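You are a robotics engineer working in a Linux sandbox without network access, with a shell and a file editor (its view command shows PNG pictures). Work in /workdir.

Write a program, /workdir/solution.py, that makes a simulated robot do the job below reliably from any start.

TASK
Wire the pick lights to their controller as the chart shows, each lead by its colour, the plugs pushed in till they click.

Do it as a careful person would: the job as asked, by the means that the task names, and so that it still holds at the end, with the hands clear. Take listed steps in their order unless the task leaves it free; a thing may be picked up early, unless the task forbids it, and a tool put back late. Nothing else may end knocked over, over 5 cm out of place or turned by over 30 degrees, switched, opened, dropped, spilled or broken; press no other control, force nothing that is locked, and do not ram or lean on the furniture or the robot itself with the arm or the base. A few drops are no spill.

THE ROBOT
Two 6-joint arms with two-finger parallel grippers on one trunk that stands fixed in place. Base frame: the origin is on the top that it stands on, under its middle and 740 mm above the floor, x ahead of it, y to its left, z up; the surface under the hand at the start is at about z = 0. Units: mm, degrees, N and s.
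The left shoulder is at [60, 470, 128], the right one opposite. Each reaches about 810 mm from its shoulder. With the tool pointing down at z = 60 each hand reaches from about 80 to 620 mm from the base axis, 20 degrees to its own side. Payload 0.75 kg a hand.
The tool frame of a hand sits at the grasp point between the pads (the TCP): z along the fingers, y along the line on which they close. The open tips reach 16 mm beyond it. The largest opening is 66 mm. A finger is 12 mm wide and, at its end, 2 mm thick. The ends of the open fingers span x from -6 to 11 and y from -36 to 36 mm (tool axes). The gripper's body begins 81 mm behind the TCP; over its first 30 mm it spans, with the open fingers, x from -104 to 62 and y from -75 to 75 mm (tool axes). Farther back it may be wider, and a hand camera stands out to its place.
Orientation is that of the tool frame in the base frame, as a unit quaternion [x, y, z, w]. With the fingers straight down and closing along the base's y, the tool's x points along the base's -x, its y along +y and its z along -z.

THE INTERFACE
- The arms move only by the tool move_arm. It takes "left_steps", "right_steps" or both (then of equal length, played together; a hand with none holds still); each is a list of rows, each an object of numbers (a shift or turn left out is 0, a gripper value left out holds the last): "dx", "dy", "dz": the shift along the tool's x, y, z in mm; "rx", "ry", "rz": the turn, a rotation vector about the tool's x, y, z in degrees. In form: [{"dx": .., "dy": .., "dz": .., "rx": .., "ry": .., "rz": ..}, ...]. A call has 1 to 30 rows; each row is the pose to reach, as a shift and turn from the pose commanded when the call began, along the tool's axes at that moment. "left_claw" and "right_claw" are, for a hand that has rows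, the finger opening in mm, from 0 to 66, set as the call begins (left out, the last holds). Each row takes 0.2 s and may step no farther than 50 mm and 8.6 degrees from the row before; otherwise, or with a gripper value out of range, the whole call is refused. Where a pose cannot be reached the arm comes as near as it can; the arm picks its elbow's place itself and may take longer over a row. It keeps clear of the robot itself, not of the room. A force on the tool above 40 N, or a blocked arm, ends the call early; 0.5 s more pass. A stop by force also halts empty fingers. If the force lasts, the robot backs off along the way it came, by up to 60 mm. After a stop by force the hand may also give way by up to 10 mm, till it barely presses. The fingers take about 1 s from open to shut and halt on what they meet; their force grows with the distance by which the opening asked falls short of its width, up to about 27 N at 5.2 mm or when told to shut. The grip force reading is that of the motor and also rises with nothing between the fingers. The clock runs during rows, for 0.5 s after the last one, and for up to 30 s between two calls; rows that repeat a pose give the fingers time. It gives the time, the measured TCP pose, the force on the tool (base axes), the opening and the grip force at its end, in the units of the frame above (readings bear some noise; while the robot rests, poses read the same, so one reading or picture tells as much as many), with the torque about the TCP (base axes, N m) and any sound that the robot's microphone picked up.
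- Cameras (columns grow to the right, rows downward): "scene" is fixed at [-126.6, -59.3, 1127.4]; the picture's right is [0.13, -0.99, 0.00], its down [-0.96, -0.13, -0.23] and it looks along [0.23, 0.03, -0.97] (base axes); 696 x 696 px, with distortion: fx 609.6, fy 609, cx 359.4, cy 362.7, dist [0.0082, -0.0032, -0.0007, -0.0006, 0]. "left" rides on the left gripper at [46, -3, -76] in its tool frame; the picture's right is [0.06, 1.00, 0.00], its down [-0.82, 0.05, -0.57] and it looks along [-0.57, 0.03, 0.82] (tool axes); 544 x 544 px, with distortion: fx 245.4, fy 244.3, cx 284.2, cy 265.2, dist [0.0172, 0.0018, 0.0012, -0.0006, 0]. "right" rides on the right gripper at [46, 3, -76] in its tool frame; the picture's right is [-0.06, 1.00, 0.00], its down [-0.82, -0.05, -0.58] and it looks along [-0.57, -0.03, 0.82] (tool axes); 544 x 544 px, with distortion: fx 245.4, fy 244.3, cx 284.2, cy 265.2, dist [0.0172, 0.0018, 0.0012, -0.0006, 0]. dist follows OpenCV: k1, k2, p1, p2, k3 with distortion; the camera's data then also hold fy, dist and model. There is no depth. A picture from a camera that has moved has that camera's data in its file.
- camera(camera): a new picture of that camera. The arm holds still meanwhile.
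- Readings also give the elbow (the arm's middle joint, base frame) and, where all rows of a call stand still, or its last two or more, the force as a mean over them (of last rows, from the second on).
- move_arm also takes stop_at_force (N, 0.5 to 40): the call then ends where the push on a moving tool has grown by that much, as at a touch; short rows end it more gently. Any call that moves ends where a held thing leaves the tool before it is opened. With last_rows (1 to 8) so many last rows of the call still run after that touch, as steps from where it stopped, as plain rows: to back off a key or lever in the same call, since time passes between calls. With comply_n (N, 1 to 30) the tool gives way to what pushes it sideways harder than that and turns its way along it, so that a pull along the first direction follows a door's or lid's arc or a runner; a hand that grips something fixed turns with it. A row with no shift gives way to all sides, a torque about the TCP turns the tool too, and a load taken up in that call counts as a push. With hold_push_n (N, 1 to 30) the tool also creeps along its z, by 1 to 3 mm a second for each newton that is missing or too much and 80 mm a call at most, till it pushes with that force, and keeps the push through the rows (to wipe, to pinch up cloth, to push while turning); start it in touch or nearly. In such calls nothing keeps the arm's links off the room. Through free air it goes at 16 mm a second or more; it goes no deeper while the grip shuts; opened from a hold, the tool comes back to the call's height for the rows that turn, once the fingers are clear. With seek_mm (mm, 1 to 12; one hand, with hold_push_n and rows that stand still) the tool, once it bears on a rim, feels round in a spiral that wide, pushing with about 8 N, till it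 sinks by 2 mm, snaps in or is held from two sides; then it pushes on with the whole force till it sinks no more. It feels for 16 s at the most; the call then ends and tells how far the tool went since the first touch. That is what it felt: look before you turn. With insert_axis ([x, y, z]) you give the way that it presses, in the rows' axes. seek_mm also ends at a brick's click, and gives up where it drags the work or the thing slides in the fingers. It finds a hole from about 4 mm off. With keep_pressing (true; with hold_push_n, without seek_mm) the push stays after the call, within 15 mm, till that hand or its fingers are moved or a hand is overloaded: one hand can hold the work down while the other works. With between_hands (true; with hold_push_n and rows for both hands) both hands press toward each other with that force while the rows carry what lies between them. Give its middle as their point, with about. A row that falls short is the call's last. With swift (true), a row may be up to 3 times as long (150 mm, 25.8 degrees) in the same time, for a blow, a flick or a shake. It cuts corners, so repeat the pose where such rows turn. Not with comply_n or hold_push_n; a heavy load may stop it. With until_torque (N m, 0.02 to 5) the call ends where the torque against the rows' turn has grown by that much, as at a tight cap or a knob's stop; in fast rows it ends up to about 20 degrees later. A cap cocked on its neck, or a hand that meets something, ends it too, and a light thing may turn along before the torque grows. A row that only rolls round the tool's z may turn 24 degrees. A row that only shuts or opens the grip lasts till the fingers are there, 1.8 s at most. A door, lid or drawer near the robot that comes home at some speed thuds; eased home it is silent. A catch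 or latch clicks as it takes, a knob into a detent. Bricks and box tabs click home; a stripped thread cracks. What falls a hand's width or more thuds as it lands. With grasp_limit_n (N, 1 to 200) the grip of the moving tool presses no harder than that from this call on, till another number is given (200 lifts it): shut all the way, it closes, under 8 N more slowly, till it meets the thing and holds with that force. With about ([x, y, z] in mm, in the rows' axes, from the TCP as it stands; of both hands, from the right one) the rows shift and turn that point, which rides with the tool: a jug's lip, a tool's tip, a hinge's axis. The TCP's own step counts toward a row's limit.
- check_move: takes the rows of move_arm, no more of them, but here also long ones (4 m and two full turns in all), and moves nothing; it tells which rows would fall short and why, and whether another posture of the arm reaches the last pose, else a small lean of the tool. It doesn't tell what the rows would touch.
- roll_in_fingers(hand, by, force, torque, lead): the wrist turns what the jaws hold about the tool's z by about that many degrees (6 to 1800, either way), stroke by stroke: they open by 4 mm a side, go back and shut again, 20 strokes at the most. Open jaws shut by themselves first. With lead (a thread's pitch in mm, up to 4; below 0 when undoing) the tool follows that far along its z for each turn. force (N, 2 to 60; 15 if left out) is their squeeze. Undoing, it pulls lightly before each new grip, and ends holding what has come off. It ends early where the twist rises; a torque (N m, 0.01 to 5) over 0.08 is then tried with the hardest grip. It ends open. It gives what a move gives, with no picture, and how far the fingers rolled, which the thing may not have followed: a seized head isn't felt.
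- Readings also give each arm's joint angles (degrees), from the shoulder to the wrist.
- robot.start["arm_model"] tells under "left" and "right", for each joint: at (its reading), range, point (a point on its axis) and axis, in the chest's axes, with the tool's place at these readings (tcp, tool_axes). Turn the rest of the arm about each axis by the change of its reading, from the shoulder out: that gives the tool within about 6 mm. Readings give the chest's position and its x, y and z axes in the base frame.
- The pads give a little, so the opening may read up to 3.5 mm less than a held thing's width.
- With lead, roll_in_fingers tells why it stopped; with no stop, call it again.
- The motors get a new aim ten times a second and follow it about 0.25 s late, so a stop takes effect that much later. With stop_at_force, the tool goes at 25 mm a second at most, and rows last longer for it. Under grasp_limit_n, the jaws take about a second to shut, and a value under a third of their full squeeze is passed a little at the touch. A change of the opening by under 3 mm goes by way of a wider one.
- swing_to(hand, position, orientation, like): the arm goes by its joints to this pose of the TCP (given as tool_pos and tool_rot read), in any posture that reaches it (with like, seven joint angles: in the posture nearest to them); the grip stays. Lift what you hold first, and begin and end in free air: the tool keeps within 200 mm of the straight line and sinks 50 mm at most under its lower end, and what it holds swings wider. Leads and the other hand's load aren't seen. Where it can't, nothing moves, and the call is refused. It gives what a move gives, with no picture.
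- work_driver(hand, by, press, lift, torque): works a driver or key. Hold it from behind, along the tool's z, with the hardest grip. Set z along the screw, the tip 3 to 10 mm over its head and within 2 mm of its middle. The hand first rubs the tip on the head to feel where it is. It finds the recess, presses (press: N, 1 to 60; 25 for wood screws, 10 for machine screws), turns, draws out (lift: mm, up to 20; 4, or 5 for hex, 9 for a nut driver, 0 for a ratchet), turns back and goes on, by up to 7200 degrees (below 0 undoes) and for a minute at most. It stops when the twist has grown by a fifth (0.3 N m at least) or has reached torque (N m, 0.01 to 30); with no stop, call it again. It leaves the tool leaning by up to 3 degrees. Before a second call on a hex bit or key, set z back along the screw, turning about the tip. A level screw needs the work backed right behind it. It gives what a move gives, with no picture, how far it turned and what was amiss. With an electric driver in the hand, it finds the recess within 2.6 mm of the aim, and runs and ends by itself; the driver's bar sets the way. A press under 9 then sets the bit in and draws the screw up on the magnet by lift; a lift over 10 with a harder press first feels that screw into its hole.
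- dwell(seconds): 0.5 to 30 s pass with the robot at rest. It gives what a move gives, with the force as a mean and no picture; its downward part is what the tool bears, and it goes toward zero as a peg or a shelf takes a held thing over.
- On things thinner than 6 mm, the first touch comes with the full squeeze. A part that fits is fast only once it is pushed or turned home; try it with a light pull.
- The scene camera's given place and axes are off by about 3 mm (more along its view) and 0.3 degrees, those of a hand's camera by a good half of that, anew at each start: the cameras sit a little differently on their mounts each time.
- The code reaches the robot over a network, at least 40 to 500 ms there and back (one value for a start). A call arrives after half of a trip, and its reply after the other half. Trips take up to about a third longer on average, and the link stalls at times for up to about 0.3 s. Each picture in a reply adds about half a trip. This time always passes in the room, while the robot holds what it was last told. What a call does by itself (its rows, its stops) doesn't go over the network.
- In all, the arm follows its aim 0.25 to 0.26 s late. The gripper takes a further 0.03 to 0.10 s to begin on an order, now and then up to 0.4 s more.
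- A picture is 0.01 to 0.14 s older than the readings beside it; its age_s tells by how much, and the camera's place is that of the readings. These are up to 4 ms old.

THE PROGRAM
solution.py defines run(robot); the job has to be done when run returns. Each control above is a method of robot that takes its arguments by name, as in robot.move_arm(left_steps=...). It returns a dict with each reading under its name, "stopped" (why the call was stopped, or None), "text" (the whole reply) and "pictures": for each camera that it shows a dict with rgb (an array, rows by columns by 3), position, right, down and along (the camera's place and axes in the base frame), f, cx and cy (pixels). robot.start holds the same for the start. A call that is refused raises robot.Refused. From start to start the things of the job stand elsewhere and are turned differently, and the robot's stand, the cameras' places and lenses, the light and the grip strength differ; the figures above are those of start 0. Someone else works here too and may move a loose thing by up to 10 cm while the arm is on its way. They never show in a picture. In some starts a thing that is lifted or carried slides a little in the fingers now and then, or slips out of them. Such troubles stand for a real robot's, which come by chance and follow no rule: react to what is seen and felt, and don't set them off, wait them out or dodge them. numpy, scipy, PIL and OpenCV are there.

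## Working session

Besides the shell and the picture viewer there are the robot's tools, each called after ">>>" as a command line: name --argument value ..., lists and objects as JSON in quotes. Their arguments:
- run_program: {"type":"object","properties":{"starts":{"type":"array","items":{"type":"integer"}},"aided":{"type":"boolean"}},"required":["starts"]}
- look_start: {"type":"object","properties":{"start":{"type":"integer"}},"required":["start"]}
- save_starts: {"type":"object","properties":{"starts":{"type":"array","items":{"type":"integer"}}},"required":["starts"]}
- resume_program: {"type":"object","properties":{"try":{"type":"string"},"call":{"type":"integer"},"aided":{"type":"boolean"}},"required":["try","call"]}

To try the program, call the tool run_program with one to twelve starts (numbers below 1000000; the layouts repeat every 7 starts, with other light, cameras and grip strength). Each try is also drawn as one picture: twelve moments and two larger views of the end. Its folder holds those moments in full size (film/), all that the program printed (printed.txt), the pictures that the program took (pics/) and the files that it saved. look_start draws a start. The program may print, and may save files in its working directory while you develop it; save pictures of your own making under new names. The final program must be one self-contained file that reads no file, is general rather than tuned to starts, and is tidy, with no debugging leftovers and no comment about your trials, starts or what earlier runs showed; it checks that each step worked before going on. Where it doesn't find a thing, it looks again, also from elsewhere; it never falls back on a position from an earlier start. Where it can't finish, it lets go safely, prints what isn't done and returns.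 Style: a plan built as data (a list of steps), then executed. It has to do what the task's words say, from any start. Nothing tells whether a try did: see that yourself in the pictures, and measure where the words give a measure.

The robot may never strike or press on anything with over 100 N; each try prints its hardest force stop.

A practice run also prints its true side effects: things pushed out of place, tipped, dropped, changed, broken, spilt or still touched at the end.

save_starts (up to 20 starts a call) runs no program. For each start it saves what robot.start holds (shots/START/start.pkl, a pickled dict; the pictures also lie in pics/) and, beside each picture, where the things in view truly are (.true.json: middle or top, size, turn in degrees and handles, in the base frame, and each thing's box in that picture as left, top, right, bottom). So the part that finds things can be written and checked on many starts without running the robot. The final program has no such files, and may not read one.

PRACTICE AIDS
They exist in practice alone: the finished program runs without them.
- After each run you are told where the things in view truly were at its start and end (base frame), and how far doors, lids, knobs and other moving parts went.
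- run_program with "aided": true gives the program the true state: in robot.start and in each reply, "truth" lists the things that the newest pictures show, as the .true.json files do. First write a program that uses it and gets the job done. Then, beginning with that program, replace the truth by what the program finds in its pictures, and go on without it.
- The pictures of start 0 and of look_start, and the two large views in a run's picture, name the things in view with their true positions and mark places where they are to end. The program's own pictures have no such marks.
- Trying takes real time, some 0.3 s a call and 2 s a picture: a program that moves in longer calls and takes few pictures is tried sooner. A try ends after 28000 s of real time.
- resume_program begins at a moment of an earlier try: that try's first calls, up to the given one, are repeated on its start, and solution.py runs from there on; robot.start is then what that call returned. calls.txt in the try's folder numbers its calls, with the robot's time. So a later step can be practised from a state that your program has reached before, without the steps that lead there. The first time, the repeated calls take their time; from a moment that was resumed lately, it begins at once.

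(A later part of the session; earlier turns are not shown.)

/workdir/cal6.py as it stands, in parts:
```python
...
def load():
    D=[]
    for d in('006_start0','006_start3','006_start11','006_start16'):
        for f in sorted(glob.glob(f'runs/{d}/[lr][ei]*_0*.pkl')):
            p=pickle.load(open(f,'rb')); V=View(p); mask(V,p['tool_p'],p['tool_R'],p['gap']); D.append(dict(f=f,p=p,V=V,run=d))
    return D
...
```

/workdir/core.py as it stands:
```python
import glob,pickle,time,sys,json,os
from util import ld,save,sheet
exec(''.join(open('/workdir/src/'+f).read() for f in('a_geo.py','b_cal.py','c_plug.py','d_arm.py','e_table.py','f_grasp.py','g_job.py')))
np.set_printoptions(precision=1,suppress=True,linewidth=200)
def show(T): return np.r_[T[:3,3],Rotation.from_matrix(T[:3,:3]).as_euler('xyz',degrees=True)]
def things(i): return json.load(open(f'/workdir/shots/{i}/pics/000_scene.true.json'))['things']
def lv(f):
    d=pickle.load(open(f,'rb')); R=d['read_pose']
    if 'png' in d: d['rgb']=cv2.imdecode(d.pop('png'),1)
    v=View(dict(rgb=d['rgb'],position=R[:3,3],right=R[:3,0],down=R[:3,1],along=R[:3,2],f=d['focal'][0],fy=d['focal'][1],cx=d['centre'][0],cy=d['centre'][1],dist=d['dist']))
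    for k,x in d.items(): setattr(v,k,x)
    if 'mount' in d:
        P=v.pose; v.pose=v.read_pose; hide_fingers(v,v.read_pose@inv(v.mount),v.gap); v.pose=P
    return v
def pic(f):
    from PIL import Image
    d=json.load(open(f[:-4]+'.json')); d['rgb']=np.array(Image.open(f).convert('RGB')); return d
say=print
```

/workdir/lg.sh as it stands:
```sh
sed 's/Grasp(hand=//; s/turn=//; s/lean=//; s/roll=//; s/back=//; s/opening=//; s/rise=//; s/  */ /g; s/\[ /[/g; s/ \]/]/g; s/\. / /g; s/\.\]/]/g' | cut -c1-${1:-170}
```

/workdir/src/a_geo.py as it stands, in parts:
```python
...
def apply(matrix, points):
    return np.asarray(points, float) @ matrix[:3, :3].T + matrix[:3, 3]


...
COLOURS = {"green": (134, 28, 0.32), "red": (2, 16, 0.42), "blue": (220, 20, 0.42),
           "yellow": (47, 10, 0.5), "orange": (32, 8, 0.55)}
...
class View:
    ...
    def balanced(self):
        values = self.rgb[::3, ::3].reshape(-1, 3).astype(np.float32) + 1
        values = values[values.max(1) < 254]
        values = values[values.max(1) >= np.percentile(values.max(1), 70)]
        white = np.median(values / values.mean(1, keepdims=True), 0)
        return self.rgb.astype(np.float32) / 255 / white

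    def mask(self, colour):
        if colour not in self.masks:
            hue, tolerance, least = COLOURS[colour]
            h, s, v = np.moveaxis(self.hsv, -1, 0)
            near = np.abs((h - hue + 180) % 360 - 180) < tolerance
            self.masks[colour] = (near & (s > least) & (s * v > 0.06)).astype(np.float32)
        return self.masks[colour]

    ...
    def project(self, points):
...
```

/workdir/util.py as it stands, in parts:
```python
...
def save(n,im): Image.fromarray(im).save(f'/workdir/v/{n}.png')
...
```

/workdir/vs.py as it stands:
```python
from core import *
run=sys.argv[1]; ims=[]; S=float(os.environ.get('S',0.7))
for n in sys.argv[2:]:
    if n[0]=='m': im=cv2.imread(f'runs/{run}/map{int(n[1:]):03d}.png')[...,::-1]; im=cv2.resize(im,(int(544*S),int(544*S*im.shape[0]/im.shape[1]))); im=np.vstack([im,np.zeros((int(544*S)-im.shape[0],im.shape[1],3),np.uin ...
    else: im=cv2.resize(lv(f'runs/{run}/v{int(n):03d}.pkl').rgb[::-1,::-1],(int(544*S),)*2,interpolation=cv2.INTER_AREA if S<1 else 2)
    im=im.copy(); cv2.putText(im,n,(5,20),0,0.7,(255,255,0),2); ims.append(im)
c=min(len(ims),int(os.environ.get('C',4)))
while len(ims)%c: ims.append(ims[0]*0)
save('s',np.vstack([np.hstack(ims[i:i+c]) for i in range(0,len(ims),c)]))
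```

```bash
cd /workdir; C=4 S=0.8 python3 vs.py 020_start122 52 53 54 59; grep -n -E "view (5[0-9]|6[0-5])$|in hand|hover|near|pick " runs/020_start122/log.txt | sh lg.sh 140 | head -70
```

```text
54: pick green [149 34.5 6.8 0 0 -40] 'left', 0, 15, 0, 5, 30, 1)
59: hover [148.3 36.7 6.8 -0.1 2.3 -39.6] 0.73
60:64 l pick [137 46 34] err [1.1 -0.6 0.5 -0.1 -0.1 -0.3] F [0 -0 2] gap 30.0
62: near [148.7 36.5 6.2 0 1.2 -40] 0.65 'left', 0, 15, 0, 5, 30, 1)
63:66 l pick [145 40 19] err [1.8 -0.2 0.3 -0.2 -0.2 0.1] F [-0 -1 3] gap 30.0
64:68 l pick [146 40 18] err [0 0 0 0 -0 -0] F [0 0 5] gap 14.7
65:70 l pick [142 43 46] err [-0.9 -1.3 -1 0.2 -0.1 0.3] F [0 -0 -5] gap 14.7
67: in hand [0.7 0.6 -2.3 -0.2 16.5 0.9] tips [-3.4 -0.5 -3.2] 0.23
73: pick yellow [71 -220.5 6.8 0 0 20] 'right', 0, 15, 0, 5, 30, 1)
79: hover [73.9 -220.3 6.3 1.8 -0.3 22.4] 0.73
80:85 r pick [60 -227 33] err [0.3 -0.9 -0.2 -0.3 0.1 0.2] F [-0 0 4] gap 30.1
82: near [74 -220.4 5.9 3.2 -5.5 22.6] 0.62 'right', 0, 15, 0, 5, 30, 1)
83:87 r pick [69 -222 18] err [0.4 0.6 0.4 0.3 0.1 0.2] F [0 1 3] gap 30.1
84:89 r pick [70 -222 18] err [0 0 0 -0 0 -0] F [0 -2 1] gap 14.8
85:90 r pick [64 -225 45] err [-0.8 1.2 1.9 0.2 0.2 -0.1] F [1 1 -4] gap 14.8
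87: in hand [-1 -0.4 1.6 -0.4 0 -1.1] tips [-3.6 0.4 -6.3] 0.61
93: pick red [176 -154.5 6.8 0 0 20] 'right', 0, 15, 0, 5, 30, 1)
98: hover [177.4 -156.8 6.7 0.4 0.1 21.8] 0.68
99:100 r pick [163 -163 33] err [-0.5 0.6 -0.1 0 0.1 -0.1] F [-1 1 3] gap 29.9
101: near [177.1 -157 7.2 0.7 -1.2 22] 0.64 'right', 0, 15, 0, 5, 30, 1)
102:102 r pick [172 -159 20] err [0.3 0.5 -0.6 0.1 -0.1 0.3] F [-0 0 2] gap 29.9
103:104 r pick [173 -159 19] err [0 0 0 0 -0 -0] F [-1 0 5] gap 14.9
104:105 r pick [167 -161 46] err [-0.9 0.7 0.3 -0 0.1 0.2] F [0 0 -4] gap 14.9
106: in hand [0.3 -0.5 0.4 0.4 1.4 -0.5] tips [-4.3 0.4 -5.5] 0.62
144: pick yellow [116 -283.5 6.8 0 0 0] 'right', 0, 15, 0, 5, 30, 1)
149: hover [115.6 -284.8 6.7 -1.1 0.1 -0.7] 0.79
150:141 r pick [100 -284 33] err [2 -1.1 -0.2 -0.1 -0.1 0] F [0 -1 1] gap 30.0
152: near [115.6 -284.8 6.8 -0.1 -1.6 -0.8] 0.78 'right', 0, 15, 0, 5, 30, 1)
153:143 r pick [110 -285 19] err [1.3 1 0.3 -0.1 -0.1 -0.1] F [-1 0 2] gap 30.0
154:145 r pick [112 -284 19] err [0 0 0 -0 0 -0] F [-0 1 6] gap 14.9
155:146 r pick [106 -284 47] err [0.1 1.2 1.7 0.8 0.4 -0.2] F [0 0 -5] gap 14.9
157: in hand [-0.3 -0.1 0.5 -0.4 1.9 -0.5] tips [-2.6 0.1 -4.7] 0.55
162: in hand [-0.2 -0 0.7 -0.2 1.3 0.1] tips [-2.2 0.1 -5.4] 0.57
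188: pick yellow [143 -204 6.9 0 0 30] 'right', 0, 15, 0, 5, 30, 1)
192: hover [142.3 -204.2 6.5 0.4 -0.8 33.6] 0.77
193:177 r pick [129 -213 33] err [1.3 0.7 -0 0 -0.3 -0] F [-0 -0 2] gap 29.8
195: near [142.5 -204.2 6.1 1.4 -8.2 33.9] 0.63 'right', 0, 15, 0, 5, 30, 1)
196:179 r pick [138 -207 18] err [0.7 1 0.1 0 0.2 -0.3] F [-0 1 2] gap 29.8
197:181 r pick [139 -207 18] err [0 0 0 0 -0 -0] F [0 0 4] gap 14.8
198:182 r pick [135 -210 45] err [-0.1 0.7 1 0.3 0.2 -0.1] F [0 0 -4] gap 14.8
200: in hand [-0.4 -0.5 1.4 -0.6 -0.3 -0.7] tips [-3.2 0.5 -5.9] 0.61
205: in hand [-0.5 0.3 1.2 -0.3 4.1 0.1] tips [-2.2 0.2 -7.2] 0.48
236: pick blue [72.5 243 6.9 0 0 40] 'left', 0, 15, 0, 5, 30, 1)
241: hover [74.7 243 6.2 0.1 -0.1 36.7] 0.70
242:214 l pick [66 236 32] err [-0.2 0.3 -0.8 -0.4 0 -0.4] F [-1 -1 2] gap 22.8
244: near [75.2 243.3 6 -0.6 0.2 36.7] 0.61 'left', 0, 15, 0, 1, 23, 1)
245:216 l pick [74 243 18] err [0.6 0.4 -0.4 0.2 -0.1 0.7] F [-0 -1 3] gap 22.8
246:218 l pick [75 243 18] err [0 0 0 -0 0 -0] F [-0 1 7] gap 14.9
247:219 l pick [70 239 46] err [-0.8 -1.6 1.1 -0.4 -0.1 0.3] F [1 -1 -4] gap 14.9
249: in hand [-1.4 -0.3 1.4 -1.6 0.3 0] tips [1.3 0.5 -5.9] 0.54
256: view 50
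258: view 51
268: pick green [77 124.5 6.9 0 0 -40] 'left', 0, 15, 0, 5, 30, 1)
270: view 52
273: hover [79.6 126 7 1.9 3 -35.6] 0.75
274:238 l pick [68 134 34] err [-0 -0.9 -0.6 -0.1 0.4 0.3] F [-1 -1 3] gap 30.2
275: view 53
276: near [79.8 125.9 6.6 1.6 1.8 -35.8] 0.57 'left', 0, 15, 0, 5, 30, 1)
277:240 l pick [75 129 19] err [1.6 -0.3 0.3 0.1 -0.1 0.4] F [0 -0 3] gap 30.2
278:242 l pick [77 129 19] err [0 0 0 -0 0 0] F [0 -2 5] gap 14.9
279:243 l pick [72 132 47] err [-0.7 -1.6 0.7 -0.5 -0.1 -0.2] F [-0 -1 -4] gap 14.9
280: view 54
281: in hand [5.9 0.4 -13.1 1.2 26.3 2.5] tips [-12.6 0.1 4] 0.39
288: view 55
290: view 56
293: pick green [135.5 240 6.9 0 0 -10] 'left', 0, 15, 0, 5, 30, 1)
295: view 57
298: hover [136.3 240.6 8.6 10.4 3.3 -5.1] 0.71
299:260 l pick [122 239 35] err [0.6 0.1 -0.5 -0 -0.2 -0.2] F [0 -1 2] gap 29.9
300: view 58
```

View /workdir/v/s.png

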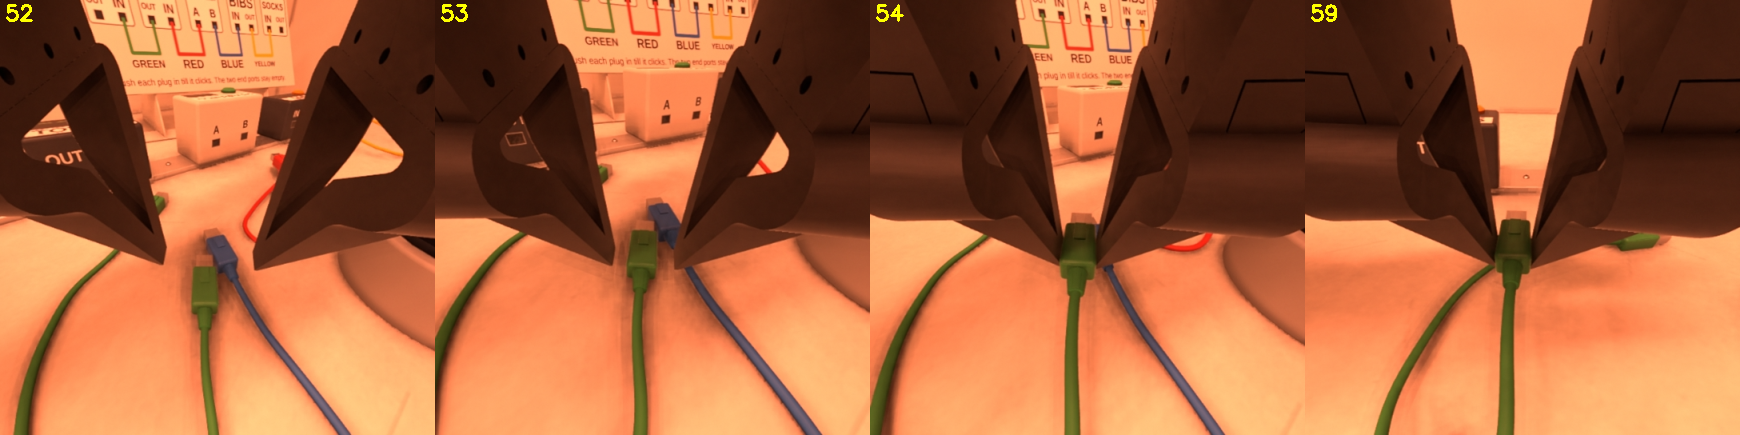

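```bash
cd /workdir; cat > t14.py <<'E'
from core import *
ims=[]
for n in (53,54,59,64):
    v=lv(f'runs/020_start122/v{n:03d}.pkl')
    c=(slice(120,330),slice(190,380))
    b=(v.balanced().clip(0,1)**0.7*255).astype(np.uint8)
    m=(v.mask('green')[...,None]*[255,255,255]).astype(np.uint8)
    ims.append(np.vstack([cv2.resize(x[c][::-1,::-1],None,fx=2,fy=2) for x in (b,m)]))
    values = v.rgb[::3, ::3].reshape(-1, 3).astype(np.float32) + 1
    print((values.max(1)>=254).mean())
    values = values[values.max(1) < 254]
    values = values[values.max(1) >= np.percentile(values.max(1), 70)]
    print(np.median(values / values.mean(1, keepdims=True), 0)*100, np.median(values,0))
    for y in range(190,270,8): print(y,v.rgb[y,284],v.hsv[y,284]*[1,100,100])
save('s',np.hstack(ims))
E
python3 t14.py
```

```text
0.3953024996981041
[164.5  84.   51.3] [214. 111.  67.]
190 [74 81 25] [124.2  52.9  37.7]
198 [72 76 24] [124.   52.1  35.6]
206 [71 78 25] [124.1  53.3  35.7]
214 [99 92 36] [128.7  44.9  41.8]
222 [81 79 25] [119.6  47.8  37. ]
230 [75 70 22] [116.1  48.9  32.8]
238 [49 47  7] [102.1  65.7  23.6]
246 [73 64 21] [112.3  48.1  29.6]
254 [79 63 20] [102.9  47.9  29.6]
262 [178  87  52] [21.   5.7 42.6]
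0.3785774664895544
[164.7  83.9  51. ] [185.  98.  59.]
190 [75 80 26] [124.5  52.6  37.1]
198 [73 79 24] [123.5  53.   36.7]
206 [72 78 24] [123.2  53.1  35.9]
214 [94 90 31] [126.2  46.6  42.5]
222 [73 75 24] [122.1  50.3  34.8]
230 [70 66 21] [116.9  48.3  30.6]
238 [59 48 14] [105.   50.5  22.8]
246 [50 40 12] [99.5 55.1 18.2]
254 [69 52 18] [103.8  43.8  24.2]
262 [68 50 16] [98.5 46.8 23.5]
0.40828402366863903
[165.7  83.9  50. ] [216. 111.  66.]
190 [64 70 19] [121.1  54.   33.2]
198 [65 69 21] [123.9  52.6  32.1]
206 [56 59 16] [117.7  54.5  27.7]
214 [51 54 15] [117.4  54.7  25.3]
222 [68 54 17] [110.   44.   25.7]
230 [59 51 15] [105.9  53.   23.4]
238 [66 52 16] [105.7  47.   24.4]
246 [65 56 17] [111.2  47.8  26.3]
254 [76 61 22] [117.7  39.   28.8]
262 [79 64 22] [111.9  43.7  29.6]
0.3773698828643884
[167.   83.2  48.9] [134.  79.  34.]
190 [78 84 26] [127.   53.7  39.6]
198 [73 79 24] [124.7  54.   37.1]
206 [70 75 23] [125.4  53.5  35. ]
214 [59 65 14] [117.   57.3  32. ]
222 [75 74 22] [121.6  48.5  35.3]
230 [69 68 21] [121.6  49.4  32. ]
238 [69 69 22] [123.8  49.9  31.9]
246 [52 53 13] [111.8  59.1  25. ]
254 [72 69 21] [119.7  48.5  32.7]
262 [74 70 23] [121.   47.1  32.8]
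```

View /workdir/v/s.png

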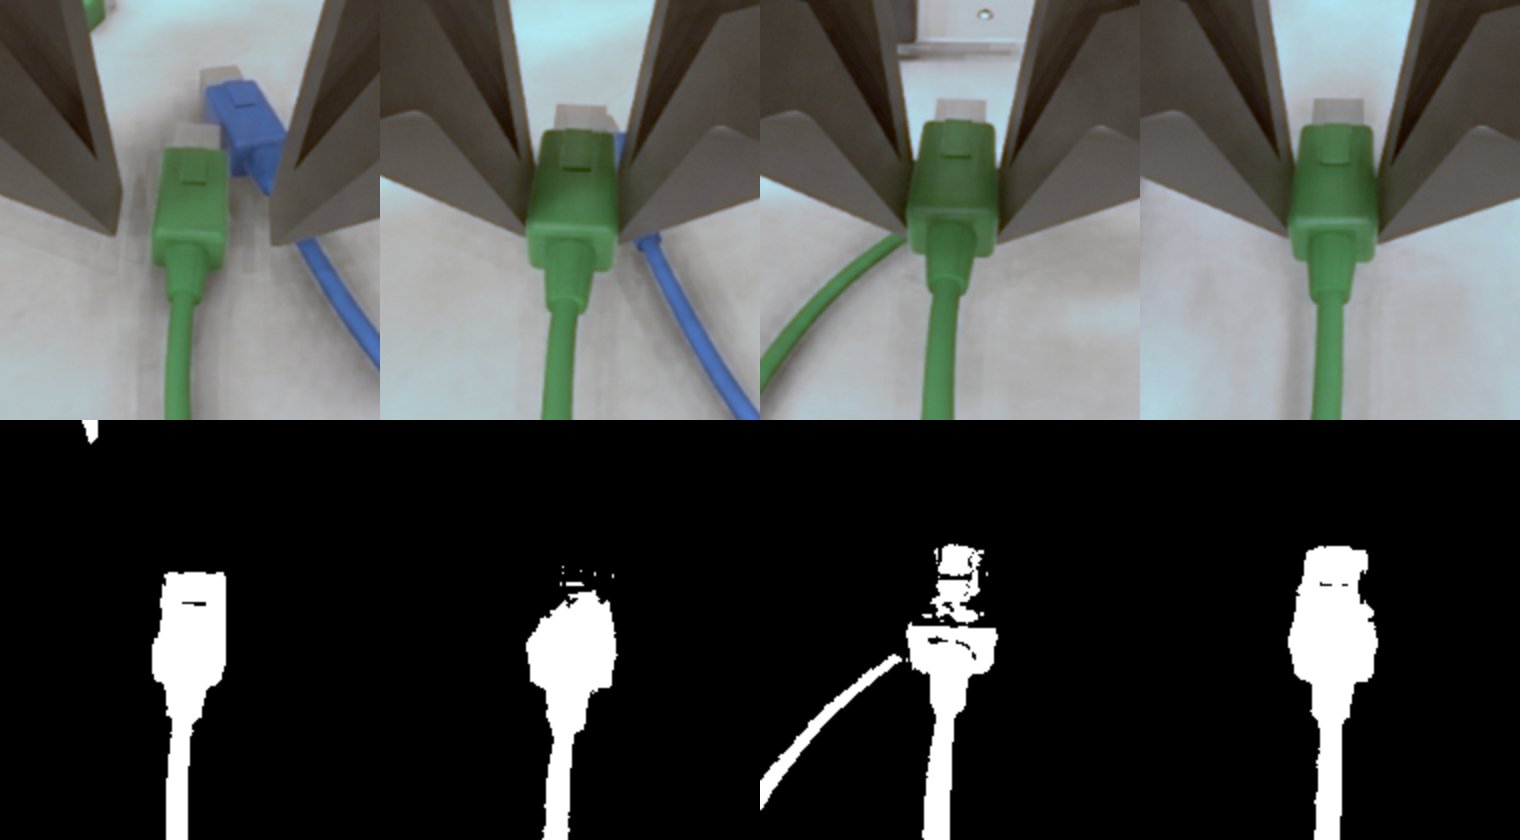

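```bash
cd /workdir; cat > t15.py <<'E'
from core import *
import re
out=[]
for d in sorted(glob.glob('runs/*')):
    if not os.path.exists(d+'/log.txt'): continue
    col=None; last=None; seen=set()
    for l in open(d+'/log.txt'):
        m=re.match(r'\s+pick (\w+) ',l)
        if m: col=m[1]
        m=re.match(r'\s+view (\d+)',l)
        if m: last=int(m[1])
        if l.startswith('   in hand') and col:
            f=f'{d}/v{last:03d}.pkl'
            if os.path.exists(f): out.append((d,last,col,float(l.split()[-1])))
print(len(out))
pickle.dump(out,open('inhand.pkl','wb'))
E
python3 t15.py
cat > t16.py <<'E'
from core import *
out=pickle.load(open('inhand.pkl','rb'))
from collections import defaultdict
G=defaultdict(list)
for d,n,col,share in out:
    v=lv(f'{d}/v{n:03d}.pkl')
    # plug region
    tip=v.project(apply(v.tool,[[4,0,10]]))[0].round().astype(int)
    p=v.hsv[tip[1]-8:tip[1]+22,tip[0]-9:tip[0]+10].reshape(-1,3).copy()
    hue=COLOURS[col][0]; p[:,0]=(p[:,0]-hue+180)%360-180+hue
    fi=v.hsv[(v.free==0)&(np.arange(544)[:,None]>150)&(np.arange(544)[:,None]<330)&(np.abs(np.arange(544)[None]-tip[0])>40)&(np.abs(np.arange(544)[None]-tip[0])<100)]
    values = v.rgb[::3, ::3].reshape(-1, 3).astype(np.float32) + 1
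    values = values[values.max(1) < 254]
    values = values[values.max(1) >= np.percentile(values.max(1), 70)]
    w=np.median(values / values.mean(1, keepdims=True), 0)
    G[d[5:],v.hand].append((col,np.r_[np.percentile(p[:,0],[3,50,97]),100*np.percentile(p[:,1],3),100*np.percentile(p[:,1]*p[:,2],3),100*share],w,np.percentile(fi[:,1],95)))
pickle.dump(dict(G),open('colstat.pkl','wb'))
E
time python3 t16.py; python3 - <<'E'
import pickle,numpy as np
np.set_printoptions(precision=0,suppress=True,linewidth=200)
G=pickle.load(open('/workdir/colstat.pkl','rb'))
for k,L in G.items():
    s=f'{k[0]:13s}{k[1][0]} w{100*np.median([x[2] for x in L],0)} fs{100*np.median([x[3] for x in L]):.0f} '
    for c in('green','red','blue','yellow'):
        a=[x[1] for x in L if x[0]==c]
        if a: s+=c[0]+str(np.median(a,0)).replace('.','')
    print(' '.join(s.split()))
E
```

```text
913
009_start0 r w[102. 102. 97.] fs11 r[ 2 3 4 64 20 64]b[218 220 221 64 16 69]y[44 45 46 78 24 68]
009_start0 l w[106. 102. 93.] fs9 g[127 129 132 46 11 66]r[ 1 3 5 62 20 57]b[219 221 222 56 18 72]
009_start1 r w[103. 102. 95.] fs12 r[ 2 3 4 62 21 59]y[44 45 46 74 27 48]
009_start1 l w[103. 102. 95.] fs8 g[127 129 132 44 9 65]b[219 220 222 59 14 70]
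009_start2 r w[104. 101. 95.] fs9 r[ 3 4 5 60 17 70]b[218 220 222 25 9 79]y[44 45 46 74 27 64]
009_start2 l w[ 98. 101. 100.] fs7 g[129 132 134 46 9 72]r[ 1 3 4 65 17 69]b[219 220 221 60 16 74]
011_start1 l w[103. 102. 95.] fs9 g[127 129 133 42 9 68]r[ 1 3 4 62 17 80]b[219 221 222 58 15 75]y[44 45 46 77 25 73]
011_start1 r w[103. 102. 95.] fs10 r[ 2 3 4 64 21 70]b[219 220 221 62 18 71]y[45 45 46 77 29 68]
011_start2 r w[104. 101. 95.] fs10 r[ 2 3 4 64 20 74]b[218 220 221 60 17 71]y[44 45 46 77 26 61]
011_start2 l w[ 98. 101. 100.] fs7 g[130 132 134 48 10 71]r[ 1 3 4 64 17 84]b[218 220 221 58 16 75]
011_start3 r w[ 87. 103. 110.] fs16 r[ 0 2 2 61 19 75]b[218 219 220 65 22 66]y[44 46 47 72 26 71]
011_start3 l w[105. 101. 94.] fs9 g[127 129 132 47 10 64]r[ 2 3 5 65 16 69]b[219 220 221 59 15 68]
011_start4 r w[101. 102. 97.] fs9 r[ 2 3 4 66 20 56]b[219 220 221 63 17 64]y[44 45 46 77 26 54]
011_start4 l w[104. 101. 95.] fs11 g[127 129 133 46 10 70]r[ 2 3 4 68 16 72]b[220 221 222 53 14 64]
011_start5 l w[103. 102. 96.] fs8 g[128 130 133 47 9 64]r[ 2 3 4 67 14 70]b[219 220 222 61 13 68]
011_start5 r w[105. 101. 94.] fs11 r[ 2 3 4 65 20 48]b[219 220 221 62 21 67]y[44 45 46 76 31 55]
011_start6 l w[104. 101. 95.] fs12 g[126 128 132 46 7 68]r[ 1 3 4 65 15 68]b[219 221 222 60 13 70]
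011_start6 r w[107. 100. 92.] fs15 r[ 2 3 4 64 20 68]b[219 220 222 59 16 70]y[44 45 46 76 27 61]
016_start100 r w[102. 102. 97.] fs7 r[ 1 3 3 60 25 63]b[219 220 221 61 20 70]y[44 45 46 75 31 56]
016_start100 l w[102. 101. 97.] fs6 g[128 130 133 45 10 57]r[ 2 3 4 66 18 62]b[219 220 222 59 17 62]
016_start101 r w[104. 102. 94.] fs15 r[ 2 3 4 68 18 72]b[219 220 221 62 19 70]y[44 45 46 75 23 62]
016_start101 l w[112. 100. 88.] fs19 g[123 126 130 44 9 68]r[ 2 4 5 59 19 68]b[220 221 222 57 15 75]
016_start102 r w[102. 102. 96.] fs11 r[ 2 3 4 67 18 74]b[218 220 221 62 16 66]y[44 45 46 76 24 62]
016_start102 l w[105. 101. 94.] fs10 g[126 129 132 44 9 68]r[ 2 3 4 67 17 75]b[218 219 221 36 10 59]
016_start103 l w[108. 102. 91.] fs15 g[124 127 130 45 8 66]r[ 3 4 5 67 15 71]b[218 220 221 61 11 76]
016_start103 r w[104. 101. 95.] fs11 r[ 1 3 4 65 19 62]b[219 220 221 60 15 74]y[44 45 46 78 25 68]
016_start104 l w[102. 102. 96.] fs8 g[127 130 133 44 9 71]r[ 1 3 4 64 18 77]b[219 220 221 60 18 56]
016_start104 r w[104. 101. 95.] fs13 r[ 2 3 4 65 19 62]b[219 220 221 62 15 64]y[44 45 46 77 25 54]
016_start106 l w[103. 102. 95.] fs8 g[127 130 132 43 11 73]r[ 1 3 4 62 20 71]b[219 220 222 60 16 73]y[44 45 46 76 24 64]
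016_start106 r w[102. 103. 95.] fs10 r[ 2 3 4 66 21 66]b[218 220 221 62 16 66]y[44 46 47 77 29 60]
016_start107 r w[103. 101. 95.] fs10 r[ 2 3 4 64 18 71]b[219 220 221 60 17 73]y[44 45 46 76 26 65]
016_start107 l w[106. 101. 93.] fs14 g[125 127 132 46 8 70]r[ 2 4 5 68 14 65]b[219 221 222 59 15 70]
016_start108 r w[105. 101. 93.] fs15 r[ 2 3 5 64 19 66]b[219 220 221 62 17 76]y[44 45 46 76 22 62]
016_start108 l w[100. 102. 98.] fs7 g[128 130 133 45 8 65]r[ 1 3 4 63 15 78]b[219 220 221 60 15 71]
016_start109 r w[104. 101. 96.] fs9 r[ 2 3 4 66 19 70]b[219 220 221 61 15 72]y[44 45 46 77 25 70]
016_start109 l w[100. 102. 99.] fs6 g[129 131 134 44 10 70]r[ 1 2 3 63 16 80]b[219 220 222 58 14 74]
016_start110 l w[106. 102. 91.] fs11 g[125 128 131 45 10 72]r[ 2 3 5 63 18 69]b[218 220 221 60 14 68]
016_start110 r w[107. 101. 92.] fs8 r[ 1 3 3 63 25 62]b[220 221 222 60 21 70]y[44 46 46 74 34 59]
018_start105 r w[101. 101. 98.] fs7 r[ 1 3 4 62 19 68]b[219 220 221 61 16 74]y[44 46 46 75 27 66]
018_start105 l w[ 99. 101. 100.] fs7 g[129 132 135 44 9 70]r[ 1 2 4 64 15 70]b[219 220 222 60 15 75]
018_start111 l w[103. 101. 96.] fs7 g[128 130 133 46 9 71]r[ 1 2 4 60 16 68]b[220 221 222 56 15 66]
018_start111 r w[104. 100. 96.] fs11 r[ 1 3 4 63 20 64]b[219 220 221 59 17 70]y[44 45 46 75 29 66]
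018_start113 l w[100. 101. 99.] fs6 g[129 131 134 46 10 71]r[ 1 2 3 63 15 76]b[219 220 222 59 15 71]
018_start113 r w[101. 101. 98.] fs9 r[ 2 3 4 65 19 64]b[218 220 221 61 18 70]y[44 45 46 74 27 57]
018_start114 r w[106. 102. 92.] fs10 r[ 1 3 4 59 23 68]b[219 220 222 57 17 75]y[44 45 46 74 27 62]
018_start114 l w[101. 102. 97.] fs7 g[129 131 133 46 10 70]r[ 1 3 4 63 17 71]b[219 220 222 58 17 74]
018_start115 r w[100. 102. 98.] fs9 r[ 2 3 4 68 17 64]b[219 220 221 62 15 74]y[44 46 47 75 23 65]
018_start115 l w[101. 102. 97.] fs6 g[127 130 133 42 9 66]r[ 1 3 4 61 15 70]b[218 220 221 61 15 71]
018_start116 r w[106. 101. 93.] fs13 r[ 2 4 5 64 19 68]b[218 220 221 60 17 72]y[45 45 46 76 27 60]
018_start116 l w[107. 101. 92.] fs15 g[126 128 131 44 9 72]r[ 2 3 4 63 16 71]b[220 221 223 55 12 76]
018_start117 l w[104. 100. 96.] fs8 g[128 130 133 47 9 77]r[ 2 3 4 65 17 77]
018_start117 r w[101. 102. 97.] fs15 r[ 2 3 4 66 17 70]y[44 45 46 79 26 59]
018_start128 r w[107. 101. 92.] fs13 r[ 2 4 5 65 20 75]b[219 220 221 60 16 73]y[44 45 46 76 28 64]
018_start128 l w[103. 102. 96.] fs7 g[128 130 133 46 10 72]r[ 2 3 4 66 17 69]b[219 220 221 59 17 68]
020_start105 r w[101. 101. 98.] fs10 r[ 1 2 4 61 19 71]y[44 45 46 75 24 68]
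020_start105 l w[100. 101. 99.] fs7 g[130 132 134 44 9 73]b[219 220 221 60 16 77]
020_start118 r w[109. 101. 90.] fs18 r[ 2 3 5 64 19 68]b[219 220 221 59 16 67]y[44 45 46 77 28 68]
020_start118 l w[105. 102. 93.] fs9 g[127 128 132 45 10 75]r[ 1 3 4 64 19 78]b[219 220 221 58 18 66]
020_start119 r w[104. 101. 94.] fs11 r[ 2 3 4 66 19 66]b[219 219 221 63 17 70]y[45 45 46 78 28 60]
020_start119 l w[102. 102. 96.] fs7 g[128 130 134 42 10 73]r[ 2 3 5 65 16 62]b[219 220 221 61 16 75]
020_start120 r w[110. 101. 89.] fs16 r[ 2 3 4 62 22 55]b[219 220 221 60 18 65]y[44 45 46 75 31 62]
020_start120 l w[102. 102. 97.] fs7 g[127 130 133 45 9 62]r[ 2 3 4 66 16 74]b[219 220 221 60 13 71]
020_start121 r w[104. 102. 94.] fs11 r[ 2 3 4 66 18 71]b[219 220 221 63 18 68]y[45 46 46 77 28 62]
020_start121 l w[106. 102. 92.] fs9 g[127 129 131 46 10 66]r[ 1 3 4 61 21 73]b[219 220 221 60 19 69]
020_start122 l w[166. 84. 50.] fs61 g[101 108 121 43 11 25]r[ 5 8 10 70 24 57]b[223 224 226 53 13 55]
020_start122 r w[108. 101. 91.] fs17 r[ 2 3 5 67 18 62]b[219 220 221 63 19 74]y[44 45 46 77 25 57]
020_start123 r w[107. 101. 92.] fs14 r[ 2 4 5 66 19 70]b[219 220 221 62 16 72]y[44 45 46 75 26 52]
020_start123 l w[106. 100. 94.] fs13 g[125 128 132 44 7 71]r[ 2 3 4 65 14 68]b[220 222 223 53 12 70]
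real	0m25.473s
user	0m24.409s
sys	0m1.223s
```

>>> save_starts --starts '[1000,1001,1002,1003,1004,1005,1006,1007,1008,1009,1010,1011,1012,1013,1014,1015,1016,1017,1018,1019]'

```text
shots/1000: start.pkl, pics/000_scene.true.json, pics/000_right.true.json, pics/000_left.true.json
shots/1001: start.pkl, pics/000_scene.true.json, pics/000_right.true.json, pics/000_left.true.json
shots/1002: start.pkl, pics/000_scene.true.json, pics/000_right.true.json, pics/000_left.true.json
shots/1003: start.pkl, pics/000_scene.true.json, pics/000_right.true.json, pics/000_left.true.json
shots/1004: start.pkl, pics/000_scene.true.json, pics/000_right.true.json, pics/000_left.true.json
shots/1005: start.pkl, pics/000_scene.true.json, pics/000_right.true.json, pics/000_left.true.json
shots/1006: start.pkl, pics/000_scene.true.json, pics/000_right.true.json, pics/000_left.true.json
shots/1007: start.pkl, pics/000_scene.true.json, pics/000_right.true.json, pics/000_left.true.json
shots/1008: start.pkl, pics/000_scene.true.json, pics/000_right.true.json, pics/000_left.true.json
shots/1009: start.pkl, pics/000_scene.true.json, pics/000_right.true.json, pics/000_left.true.json
shots/1010: start.pkl, pics/000_scene.true.json, pics/000_right.true.json, pics/000_left.true.json
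shots/1011: start.pkl, pics/000_scene.true.json, pics/000_right.true.json, pics/000_left.true.json
shots/1012: start.pkl, pics/000_scene.true.json, pics/000_right.true.json, pics/000_left.true.json
shots/1013: start.pkl, pics/000_scene.true.json, pics/000_right.true.json, pics/000_left.true.json
shots/1014: start.pkl, pics/000_scene.true.json, pics/000_right.true.json, pics/000_left.true.json
shots/1015: start.pkl, pics/000_scene.true.json, pics/000_right.true.json, pics/000_left.true.json
shots/1016: start.pkl, pics/000_scene.true.json, pics/000_right.true.json, pics/000_left.true.json
shots/1017: start.pkl, pics/000_scene.true.json, pics/000_right.true.json, pics/000_left.true.json
shots/1018: start.pkl, pics/000_scene.true.json, pics/000_right.true.json, pics/000_left.true.json
shots/1019: start.pkl, pics/000_scene.true.json, pics/000_right.true.json, pics/000_left.true.json
```

>>> save_starts --starts '[1020,1021,1022,1023,1024,1025,1026,1027,1028,1029,1030,1031,1032,1033,1034,1035,1036,1037,1038,1039]'

```text
shots/1020: start.pkl, pics/000_scene.true.json, pics/000_right.true.json, pics/000_left.true.json
shots/1021: start.pkl, pics/000_scene.true.json, pics/000_right.true.json, pics/000_left.true.json
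shots/1022: start.pkl, pics/000_scene.true.json, pics/000_right.true.json, pics/000_left.true.json
shots/1023: start.pkl, pics/000_scene.true.json, pics/000_right.true.json, pics/000_left.true.json
shots/1024: start.pkl, pics/000_scene.true.json, pics/000_right.true.json, pics/000_left.true.json
shots/1025: start.pkl, pics/000_scene.true.json, pics/000_right.true.json, pics/000_left.true.json
shots/1026: start.pkl, pics/000_scene.true.json, pics/000_right.true.json, pics/000_left.true.json
shots/1027: start.pkl, pics/000_scene.true.json, pics/000_right.true.json, pics/000_left.true.json
shots/1028: start.pkl, pics/000_scene.true.json, pics/000_right.true.json, pics/000_left.true.json
shots/1029: start.pkl, pics/000_scene.true.json, pics/000_right.true.json, pics/000_left.true.json
shots/1030: start.pkl, pics/000_scene.true.json, pics/000_right.true.json, pics/000_left.true.json
shots/1031: start.pkl, pics/000_scene.true.json, pics/000_right.true.json, pics/000_left.true.json
shots/1032: start.pkl, pics/000_scene.true.json, pics/000_right.true.json, pics/000_left.true.json
shots/1033: start.pkl, pics/000_scene.true.json, pics/000_right.true.json, pics/000_left.true.json
shots/1034: start.pkl, pics/000_scene.true.json, pics/000_right.true.json, pics/000_left.true.json
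shots/1035: start.pkl, pics/000_scene.true.json, pics/000_right.true.json, pics/000_left.true.json
shots/1036: start.pkl, pics/000_scene.true.json, pics/000_right.true.json, pics/000_left.true.json
shots/1037: start.pkl, pics/000_scene.true.json, pics/000_right.true.json, pics/000_left.true.json
shots/1038: start.pkl, pics/000_scene.true.json, pics/000_right.true.json, pics/000_left.true.json
shots/1039: start.pkl, pics/000_scene.true.json, pics/000_right.true.json, pics/000_left.true.json
```

>>> save_starts --starts '[1040,1041,1042,1043,1044,1045,1046,1047,1048,1049,1050,1051,1052,1053,1054,1055,1056,1057,1058,1059]'

```text
shots/1040: start.pkl, pics/000_scene.true.json, pics/000_right.true.json, pics/000_left.true.json
shots/1041: start.pkl, pics/000_scene.true.json, pics/000_right.true.json, pics/000_left.true.json
shots/1042: start.pkl, pics/000_scene.true.json, pics/000_right.true.json, pics/000_left.true.json
shots/1043: start.pkl, pics/000_scene.true.json, pics/000_right.true.json, pics/000_left.true.json
shots/1044: start.pkl, pics/000_scene.true.json, pics/000_right.true.json, pics/000_left.true.json
shots/1045: start.pkl, pics/000_scene.true.json, pics/000_right.true.json, pics/000_left.true.json
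shots/1046: start.pkl, pics/000_scene.true.json, pics/000_right.true.json, pics/000_left.true.json
shots/1047: start.pkl, pics/000_scene.true.json, pics/000_right.true.json, pics/000_left.true.json
shots/1048: start.pkl, pics/000_scene.true.json, pics/000_right.true.json, pics/000_left.true.json
shots/1049: start.pkl, pics/000_scene.true.json, pics/000_right.true.json, pics/000_left.true.json
shots/1050: start.pkl, pics/000_scene.true.json, pics/000_right.true.json, pics/000_left.true.json
shots/1051: start.pkl, pics/000_scene.true.json, pics/000_right.true.json, pics/000_left.true.json
shots/1052: start.pkl, pics/000_scene.true.json, pics/000_right.true.json, pics/000_left.true.json
shots/1053: start.pkl, pics/000_scene.true.json, pics/000_right.true.json, pics/000_left.true.json
shots/1054: start.pkl, pics/000_scene.true.json, pics/000_right.true.json, pics/000_left.true.json
shots/1055: start.pkl, pics/000_scene.true.json, pics/000_right.true.json, pics/000_left.true.json
shots/1056: start.pkl, pics/000_scene.true.json, pics/000_right.true.json, pics/000_left.true.json
shots/1057: start.pkl, pics/000_scene.true.json, pics/000_right.true.json, pics/000_left.true.json
shots/1058: start.pkl, pics/000_scene.true.json, pics/000_right.true.json, pics/000_left.true.json
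shots/1059: start.pkl, pics/000_scene.true.json, pics/000_right.true.json, pics/000_left.true.json
```

>>> save_starts --starts '[1060,1061,1062,1063,1064,1065,1066,1067,1068,1069,1070,1071,1072,1073,1074,1075,1076,1077,1078,1079]'

```text
shots/1060: start.pkl, pics/000_scene.true.json, pics/000_right.true.json, pics/000_left.true.json
shots/1061: start.pkl, pics/000_scene.true.json, pics/000_right.true.json, pics/000_left.true.json
shots/1062: start.pkl, pics/000_scene.true.json, pics/000_right.true.json, pics/000_left.true.json
shots/1063: start.pkl, pics/000_scene.true.json, pics/000_right.true.json, pics/000_left.true.json
shots/1064: start.pkl, pics/000_scene.true.json, pics/000_right.true.json, pics/000_left.true.json
shots/1065: start.pkl, pics/000_scene.true.json, pics/000_right.true.json, pics/000_left.true.json
shots/1066: start.pkl, pics/000_scene.true.json, pics/000_right.true.json, pics/000_left.true.json
shots/1067: start.pkl, pics/000_scene.true.json, pics/000_right.true.json, pics/000_left.true.json
shots/1068: start.pkl, pics/000_scene.true.json, pics/000_right.true.json, pics/000_left.true.json
shots/1069: start.pkl, pics/000_scene.true.json, pics/000_right.true.json, pics/000_left.true.json
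shots/1070: start.pkl, pics/000_scene.true.json, pics/000_right.true.json, pics/000_left.true.json
shots/1071: start.pkl, pics/000_scene.true.json, pics/000_right.true.json, pics/000_left.true.json
shots/1072: start.pkl, pics/000_scene.true.json, pics/000_right.true.json, pics/000_left.true.json
shots/1073: start.pkl, pics/000_scene.true.json, pics/000_right.true.json, pics/000_left.true.json
shots/1074: start.pkl, pics/000_scene.true.json, pics/000_right.true.json, pics/000_left.true.json
shots/1075: start.pkl, pics/000_scene.true.json, pics/000_right.true.json, pics/000_left.true.json
shots/1076: start.pkl, pics/000_scene.true.json, pics/000_right.true.json, pics/000_left.true.json
shots/1077: start.pkl, pics/000_scene.true.json, pics/000_right.true.json, pics/000_left.true.json
shots/1078: start.pkl, pics/000_scene.true.json, pics/000_right.true.json, pics/000_left.true.json
shots/1079: start.pkl, pics/000_scene.true.json, pics/000_right.true.json, pics/000_left.true.json
```

>>> save_starts --starts '[1080,1081,1082,1083,1084,1085,1086,1087,1088,1089,1090,1091,1092,1093,1094,1095,1096,1097,1098,1099]'

```text
shots/1080: start.pkl, pics/000_scene.true.json, pics/000_right.true.json, pics/000_left.true.json
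shots/1081: start.pkl, pics/000_scene.true.json, pics/000_right.true.json, pics/000_left.true.json
shots/1082: start.pkl, pics/000_scene.true.json, pics/000_right.true.json, pics/000_left.true.json
shots/1083: start.pkl, pics/000_scene.true.json, pics/000_right.true.json, pics/000_left.true.json
shots/1084: start.pkl, pics/000_scene.true.json, pics/000_right.true.json, pics/000_left.true.json
shots/1085: start.pkl, pics/000_scene.true.json, pics/000_right.true.json, pics/000_left.true.json
shots/1086: start.pkl, pics/000_scene.true.json, pics/000_right.true.json, pics/000_left.true.json
shots/1087: start.pkl, pics/000_scene.true.json, pics/000_right.true.json, pics/000_left.true.json
shots/1088: start.pkl, pics/000_scene.true.json, pics/000_right.true.json, pics/000_left.true.json
shots/1089: start.pkl, pics/000_scene.true.json, pics/000_right.true.json, pics/000_left.true.json
shots/1090: start.pkl, pics/000_scene.true.json, pics/000_right.true.json, pics/000_left.true.json
shots/1091: start.pkl, pics/000_scene.true.json, pics/000_right.true.json, pics/000_left.true.json
shots/1092: start.pkl, pics/000_scene.true.json, pics/000_right.true.json, pics/000_left.true.json
shots/1093: start.pkl, pics/000_scene.true.json, pics/000_right.true.json, pics/000_left.true.json
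shots/1094: start.pkl, pics/000_scene.true.json, pics/000_right.true.json, pics/000_left.true.json
shots/1095: start.pkl, pics/000_scene.true.json, pics/000_right.true.json, pics/000_left.true.json
shots/1096: start.pkl, pics/000_scene.true.json, pics/000_right.true.json, pics/000_left.true.json
shots/1097: start.pkl, pics/000_scene.true.json, pics/000_right.true.json, pics/000_left.true.json
shots/1098: start.pkl, pics/000_scene.true.json, pics/000_right.true.json, pics/000_left.true.json
shots/1099: start.pkl, pics/000_scene.true.json, pics/000_right.true.json, pics/000_left.true.json
```

```bash
cd /workdir; cat > t17.py <<'E'
from core import *
rows=[]
for d in sorted(os.listdir('shots'),key=int):
    for cam in('scene','left','right'):
        f=f'shots/{d}/pics/000_{cam}.png'
        rgb=cv2.imread(f)[...,::-1]
        values = rgb[::3, ::3].reshape(-1, 3).astype(np.float32) + 1
        sat=(values.max(1)>=254).mean()
        values = values[values.max(1) < 254]
        values = values[values.max(1) >= np.percentile(values.max(1), 70)]
        w=np.median(values / values.mean(1, keepdims=True), 0)
        g=rgb.astype(np.float32).mean(2)
        lap=cv2.Laplacian(g,-1)
        noise=np.median(np.abs(lap))
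        gx=np.abs(cv2.Sobel(g,-1,1,0))+np.abs(cv2.Sobel(g,-1,0,1))
        sharp=np.percentile(np.abs(lap),99.8)/np.percentile(gx,99.8)
        rows.append((int(d),cam,np.r_[100*w,100*sat,np.median(g),np.percentile(g,5),np.percentile(g,95),noise,100*sharp]))
pickle.dump(rows,open('camsurvey.pkl','wb'))
names='R G B sat med p5 p95 noise sharp'.split()
for kind in('scene','hand'):
    R=[r for r in rows if (r[1]=='scene')==(kind=='scene')]
    A=np.array([r[2] for r in R]); print(kind,len(R))
    for j,n in enumerate(names):
        o=np.argsort(A[:,j])
        print(n,'med %.1f'%np.median(A[:,j]),'low',' '.join('%d%s:%.1f'%(R[i][0],R[i][1][0],A[i,j]) for i in o[:5]),'| high',' '.join('%d%s:%.1f'%(R[i][0],R[i][1][0],A[i,j]) for i in o[::-1][:6]))
E
python3 t17.py
```

```text
scene 140
R med 103.7 low 1051s:93.6 117s:94.1 105s:94.9 111s:96.9 116s:97.8 | high 1044s:111.6 16s:109.6 1072s:109.5 1013s:109.3 1011s:109.1 118s:109.0
G med 101.4 low 1000s:99.8 1013s:99.8 16s:100.0 1011s:100.0 1034s:100.0 | high 117s:103.4 105s:102.6 1035s:102.5 1051s:102.4 18s:102.4 1055s:102.4
B med 94.8 low 1044s:87.7 1041s:89.9 1072s:90.0 118s:90.3 16s:90.4 | high 1051s:103.9 117s:102.5 105s:102.5 111s:101.5 14s:100.4 116s:100.2
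sat med 0.0 low 0s:0.0 5s:0.0 7s:0.0 15s:0.0 13s:0.0 | high 128s:20.3 16s:7.0 1052s:6.6 1019s:6.2 1071s:5.1 1077s:4.3
med med 147.8 low 1007s:105.0 1035s:108.3 8s:115.7 1054s:128.0 1072s:128.3 | high 1052s:187.7 128s:186.3 1077s:178.0 1019s:173.3 2s:170.0 1096s:168.7
p5 med 37.0 low 1007s:26.3 1035s:26.3 1004s:27.3 1093s:28.7 1065s:30.7 | high 1052s:51.7 128s:50.0 1096s:49.0 1019s:46.3 1026s:45.7 114s:45.3
p95 med 209.7 low 1007s:153.7 1035s:165.3 8s:169.7 1003s:176.3 1072s:179.3 | high 1052s:252.0 128s:250.7 1071s:245.7 1019s:241.7 1077s:240.3 16s:238.3
noise med 2.7 low 12s:2.3 18s:2.3 119s:2.3 1037s:2.3 1062s:2.3 | high 1052s:3.3 1026s:3.3 1042s:3.3 1086s:3.3 1045s:3.3 1070s:3.0
sharp med 23.5 low 1048s:16.5 17s:17.2 1071s:17.3 1002s:17.6 1028s:17.7 | high 1070s:34.2 123s:33.2 0s:33.1 19s:32.7 1052s:32.3 1099s:32.2
hand 280
R med 103.6 low 3r:87.1 1025r:94.4 1013l:94.9 1038l:95.8 1050l:97.5 | high 122l:161.1 1078r:111.5 118r:110.0 120r:109.9 1045l:109.1 122r:108.6
G med 101.4 low 122l:85.2 117l:99.8 1086l:99.8 1092l:99.9 1002l:100.0 | high 3r:103.6 1041r:103.4 1013l:103.0 1044l:102.9 1025r:102.8 13r:102.8
B med 94.8 low 122l:53.8 1078r:88.1 118r:88.2 120r:89.0 122r:90.3 | high 3r:109.2 1038l:103.6 1025r:102.5 1013l:102.2 2l:100.6 1097l:100.6
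sat med 0.0 low 1084l:0.0 1099l:0.0 1085l:0.0 1097l:0.0 1096l:0.0 | high 122l:66.8 1048r:18.5 17r:15.8 1009l:11.8 1098l:10.9 18r:10.5
med med 163.0 low 1066l:104.0 127r:127.3 1069l:130.3 115r:135.7 1077r:135.7 | high 1074l:206.7 17r:203.0 1048r:202.0 1l:199.7 18r:198.3 121l:197.0
p5 med 27.7 low 1066l:13.3 1059l:15.7 1038l:16.3 1069l:18.7 1000l:18.7 | high 1048r:40.7 17r:39.7 18r:37.0 1066r:36.3 13r:36.3 1075r:35.3
p95 med 210.7 low 1066l:142.3 127r:169.0 0r:170.3 1038l:176.3 1044r:177.7 | high 17r:254.0 1009l:253.0 18r:253.0 1074l:252.0 1048r:250.7 1024l:249.3
noise med 2.3 low 122l:2.0 8l:2.0 11r:2.0 1060l:2.0 120r:2.0 | high 1080l:3.3 2l:3.3 1028l:3.3 1024l:3.3 1009l:3.0 1061l:3.0
sharp med 15.5 low 8l:6.7 1051l:6.8 1026r:6.9 1030r:7.0 121l:7.1 | high 2l:27.8 1016l:27.3 1046l:26.7 1009l:26.3 14l:26.1 1080l:26.0
```

```bash
cd /workdir; cat > t18.py <<'E'
from core import *
for f in('runs/020_start122/v054.pkl','runs/020_start122/v003.pkl','runs/011_start3/v003.pkl','runs/016_start101/v012.pkl'):
    v=lv(f); p=v.rgb.reshape(-1,3).astype(float); print(f,v.hand)
    print('  '.join(str(np.median(p[np.abs(p[:,1]-g)<=1],0)).replace('.','') for g in(5,10,15,20,30,40,60,80,100,120,140,160,180,200) if (np.abs(p[:,1]-g)<=1).sum()>20))
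E
python3 t18.py
```

```text
runs/020_start122/v054.pkl left
[23  5  0]  [32 10  3]  [41 15  6]  [50 20  9]  [68 30 15]  [86 40 22]  [122  60  33]  [155  80  47]  [194 100  62]  [236 120  73]  [255 140  87]  [255 160 101]  [255 180 114]  [255 199 130]
runs/020_start122/v003.pkl right
[7 5 4]  [12 10  8]  [17 15 12]  [23 20 17]  [33 30 25]  [43 40 38]  [67 60 51]  [89 80 69]  [110 100  86]  [132 120 103]  [151 140 122]  [173 160 142]  [195 180 160]  [216 200 179]
runs/011_start3/v003.pkl right
[2 5 6]  [ 7 11 12]  [11 15 17]  [15 20 22]  [24 30 32]  [32 40 43]  [51 60 63]  [66 80 85]  [ 83 100 107]  [100 120 125]  [118 140 145]  [134 160 169]  [151 180 191]  [169 200 211]
runs/016_start101/v012.pkl left
[8 6 4]  [13 10  8]  [18 15 12]  [24 20 17]  [34 30 25]  [45 40 35]  [67 60 51]  [87 80 66]  [111 100  85]  [135 120 102]  [157 140 121]  [179 160 140]  [200 180 159]  [221 200 177]
```

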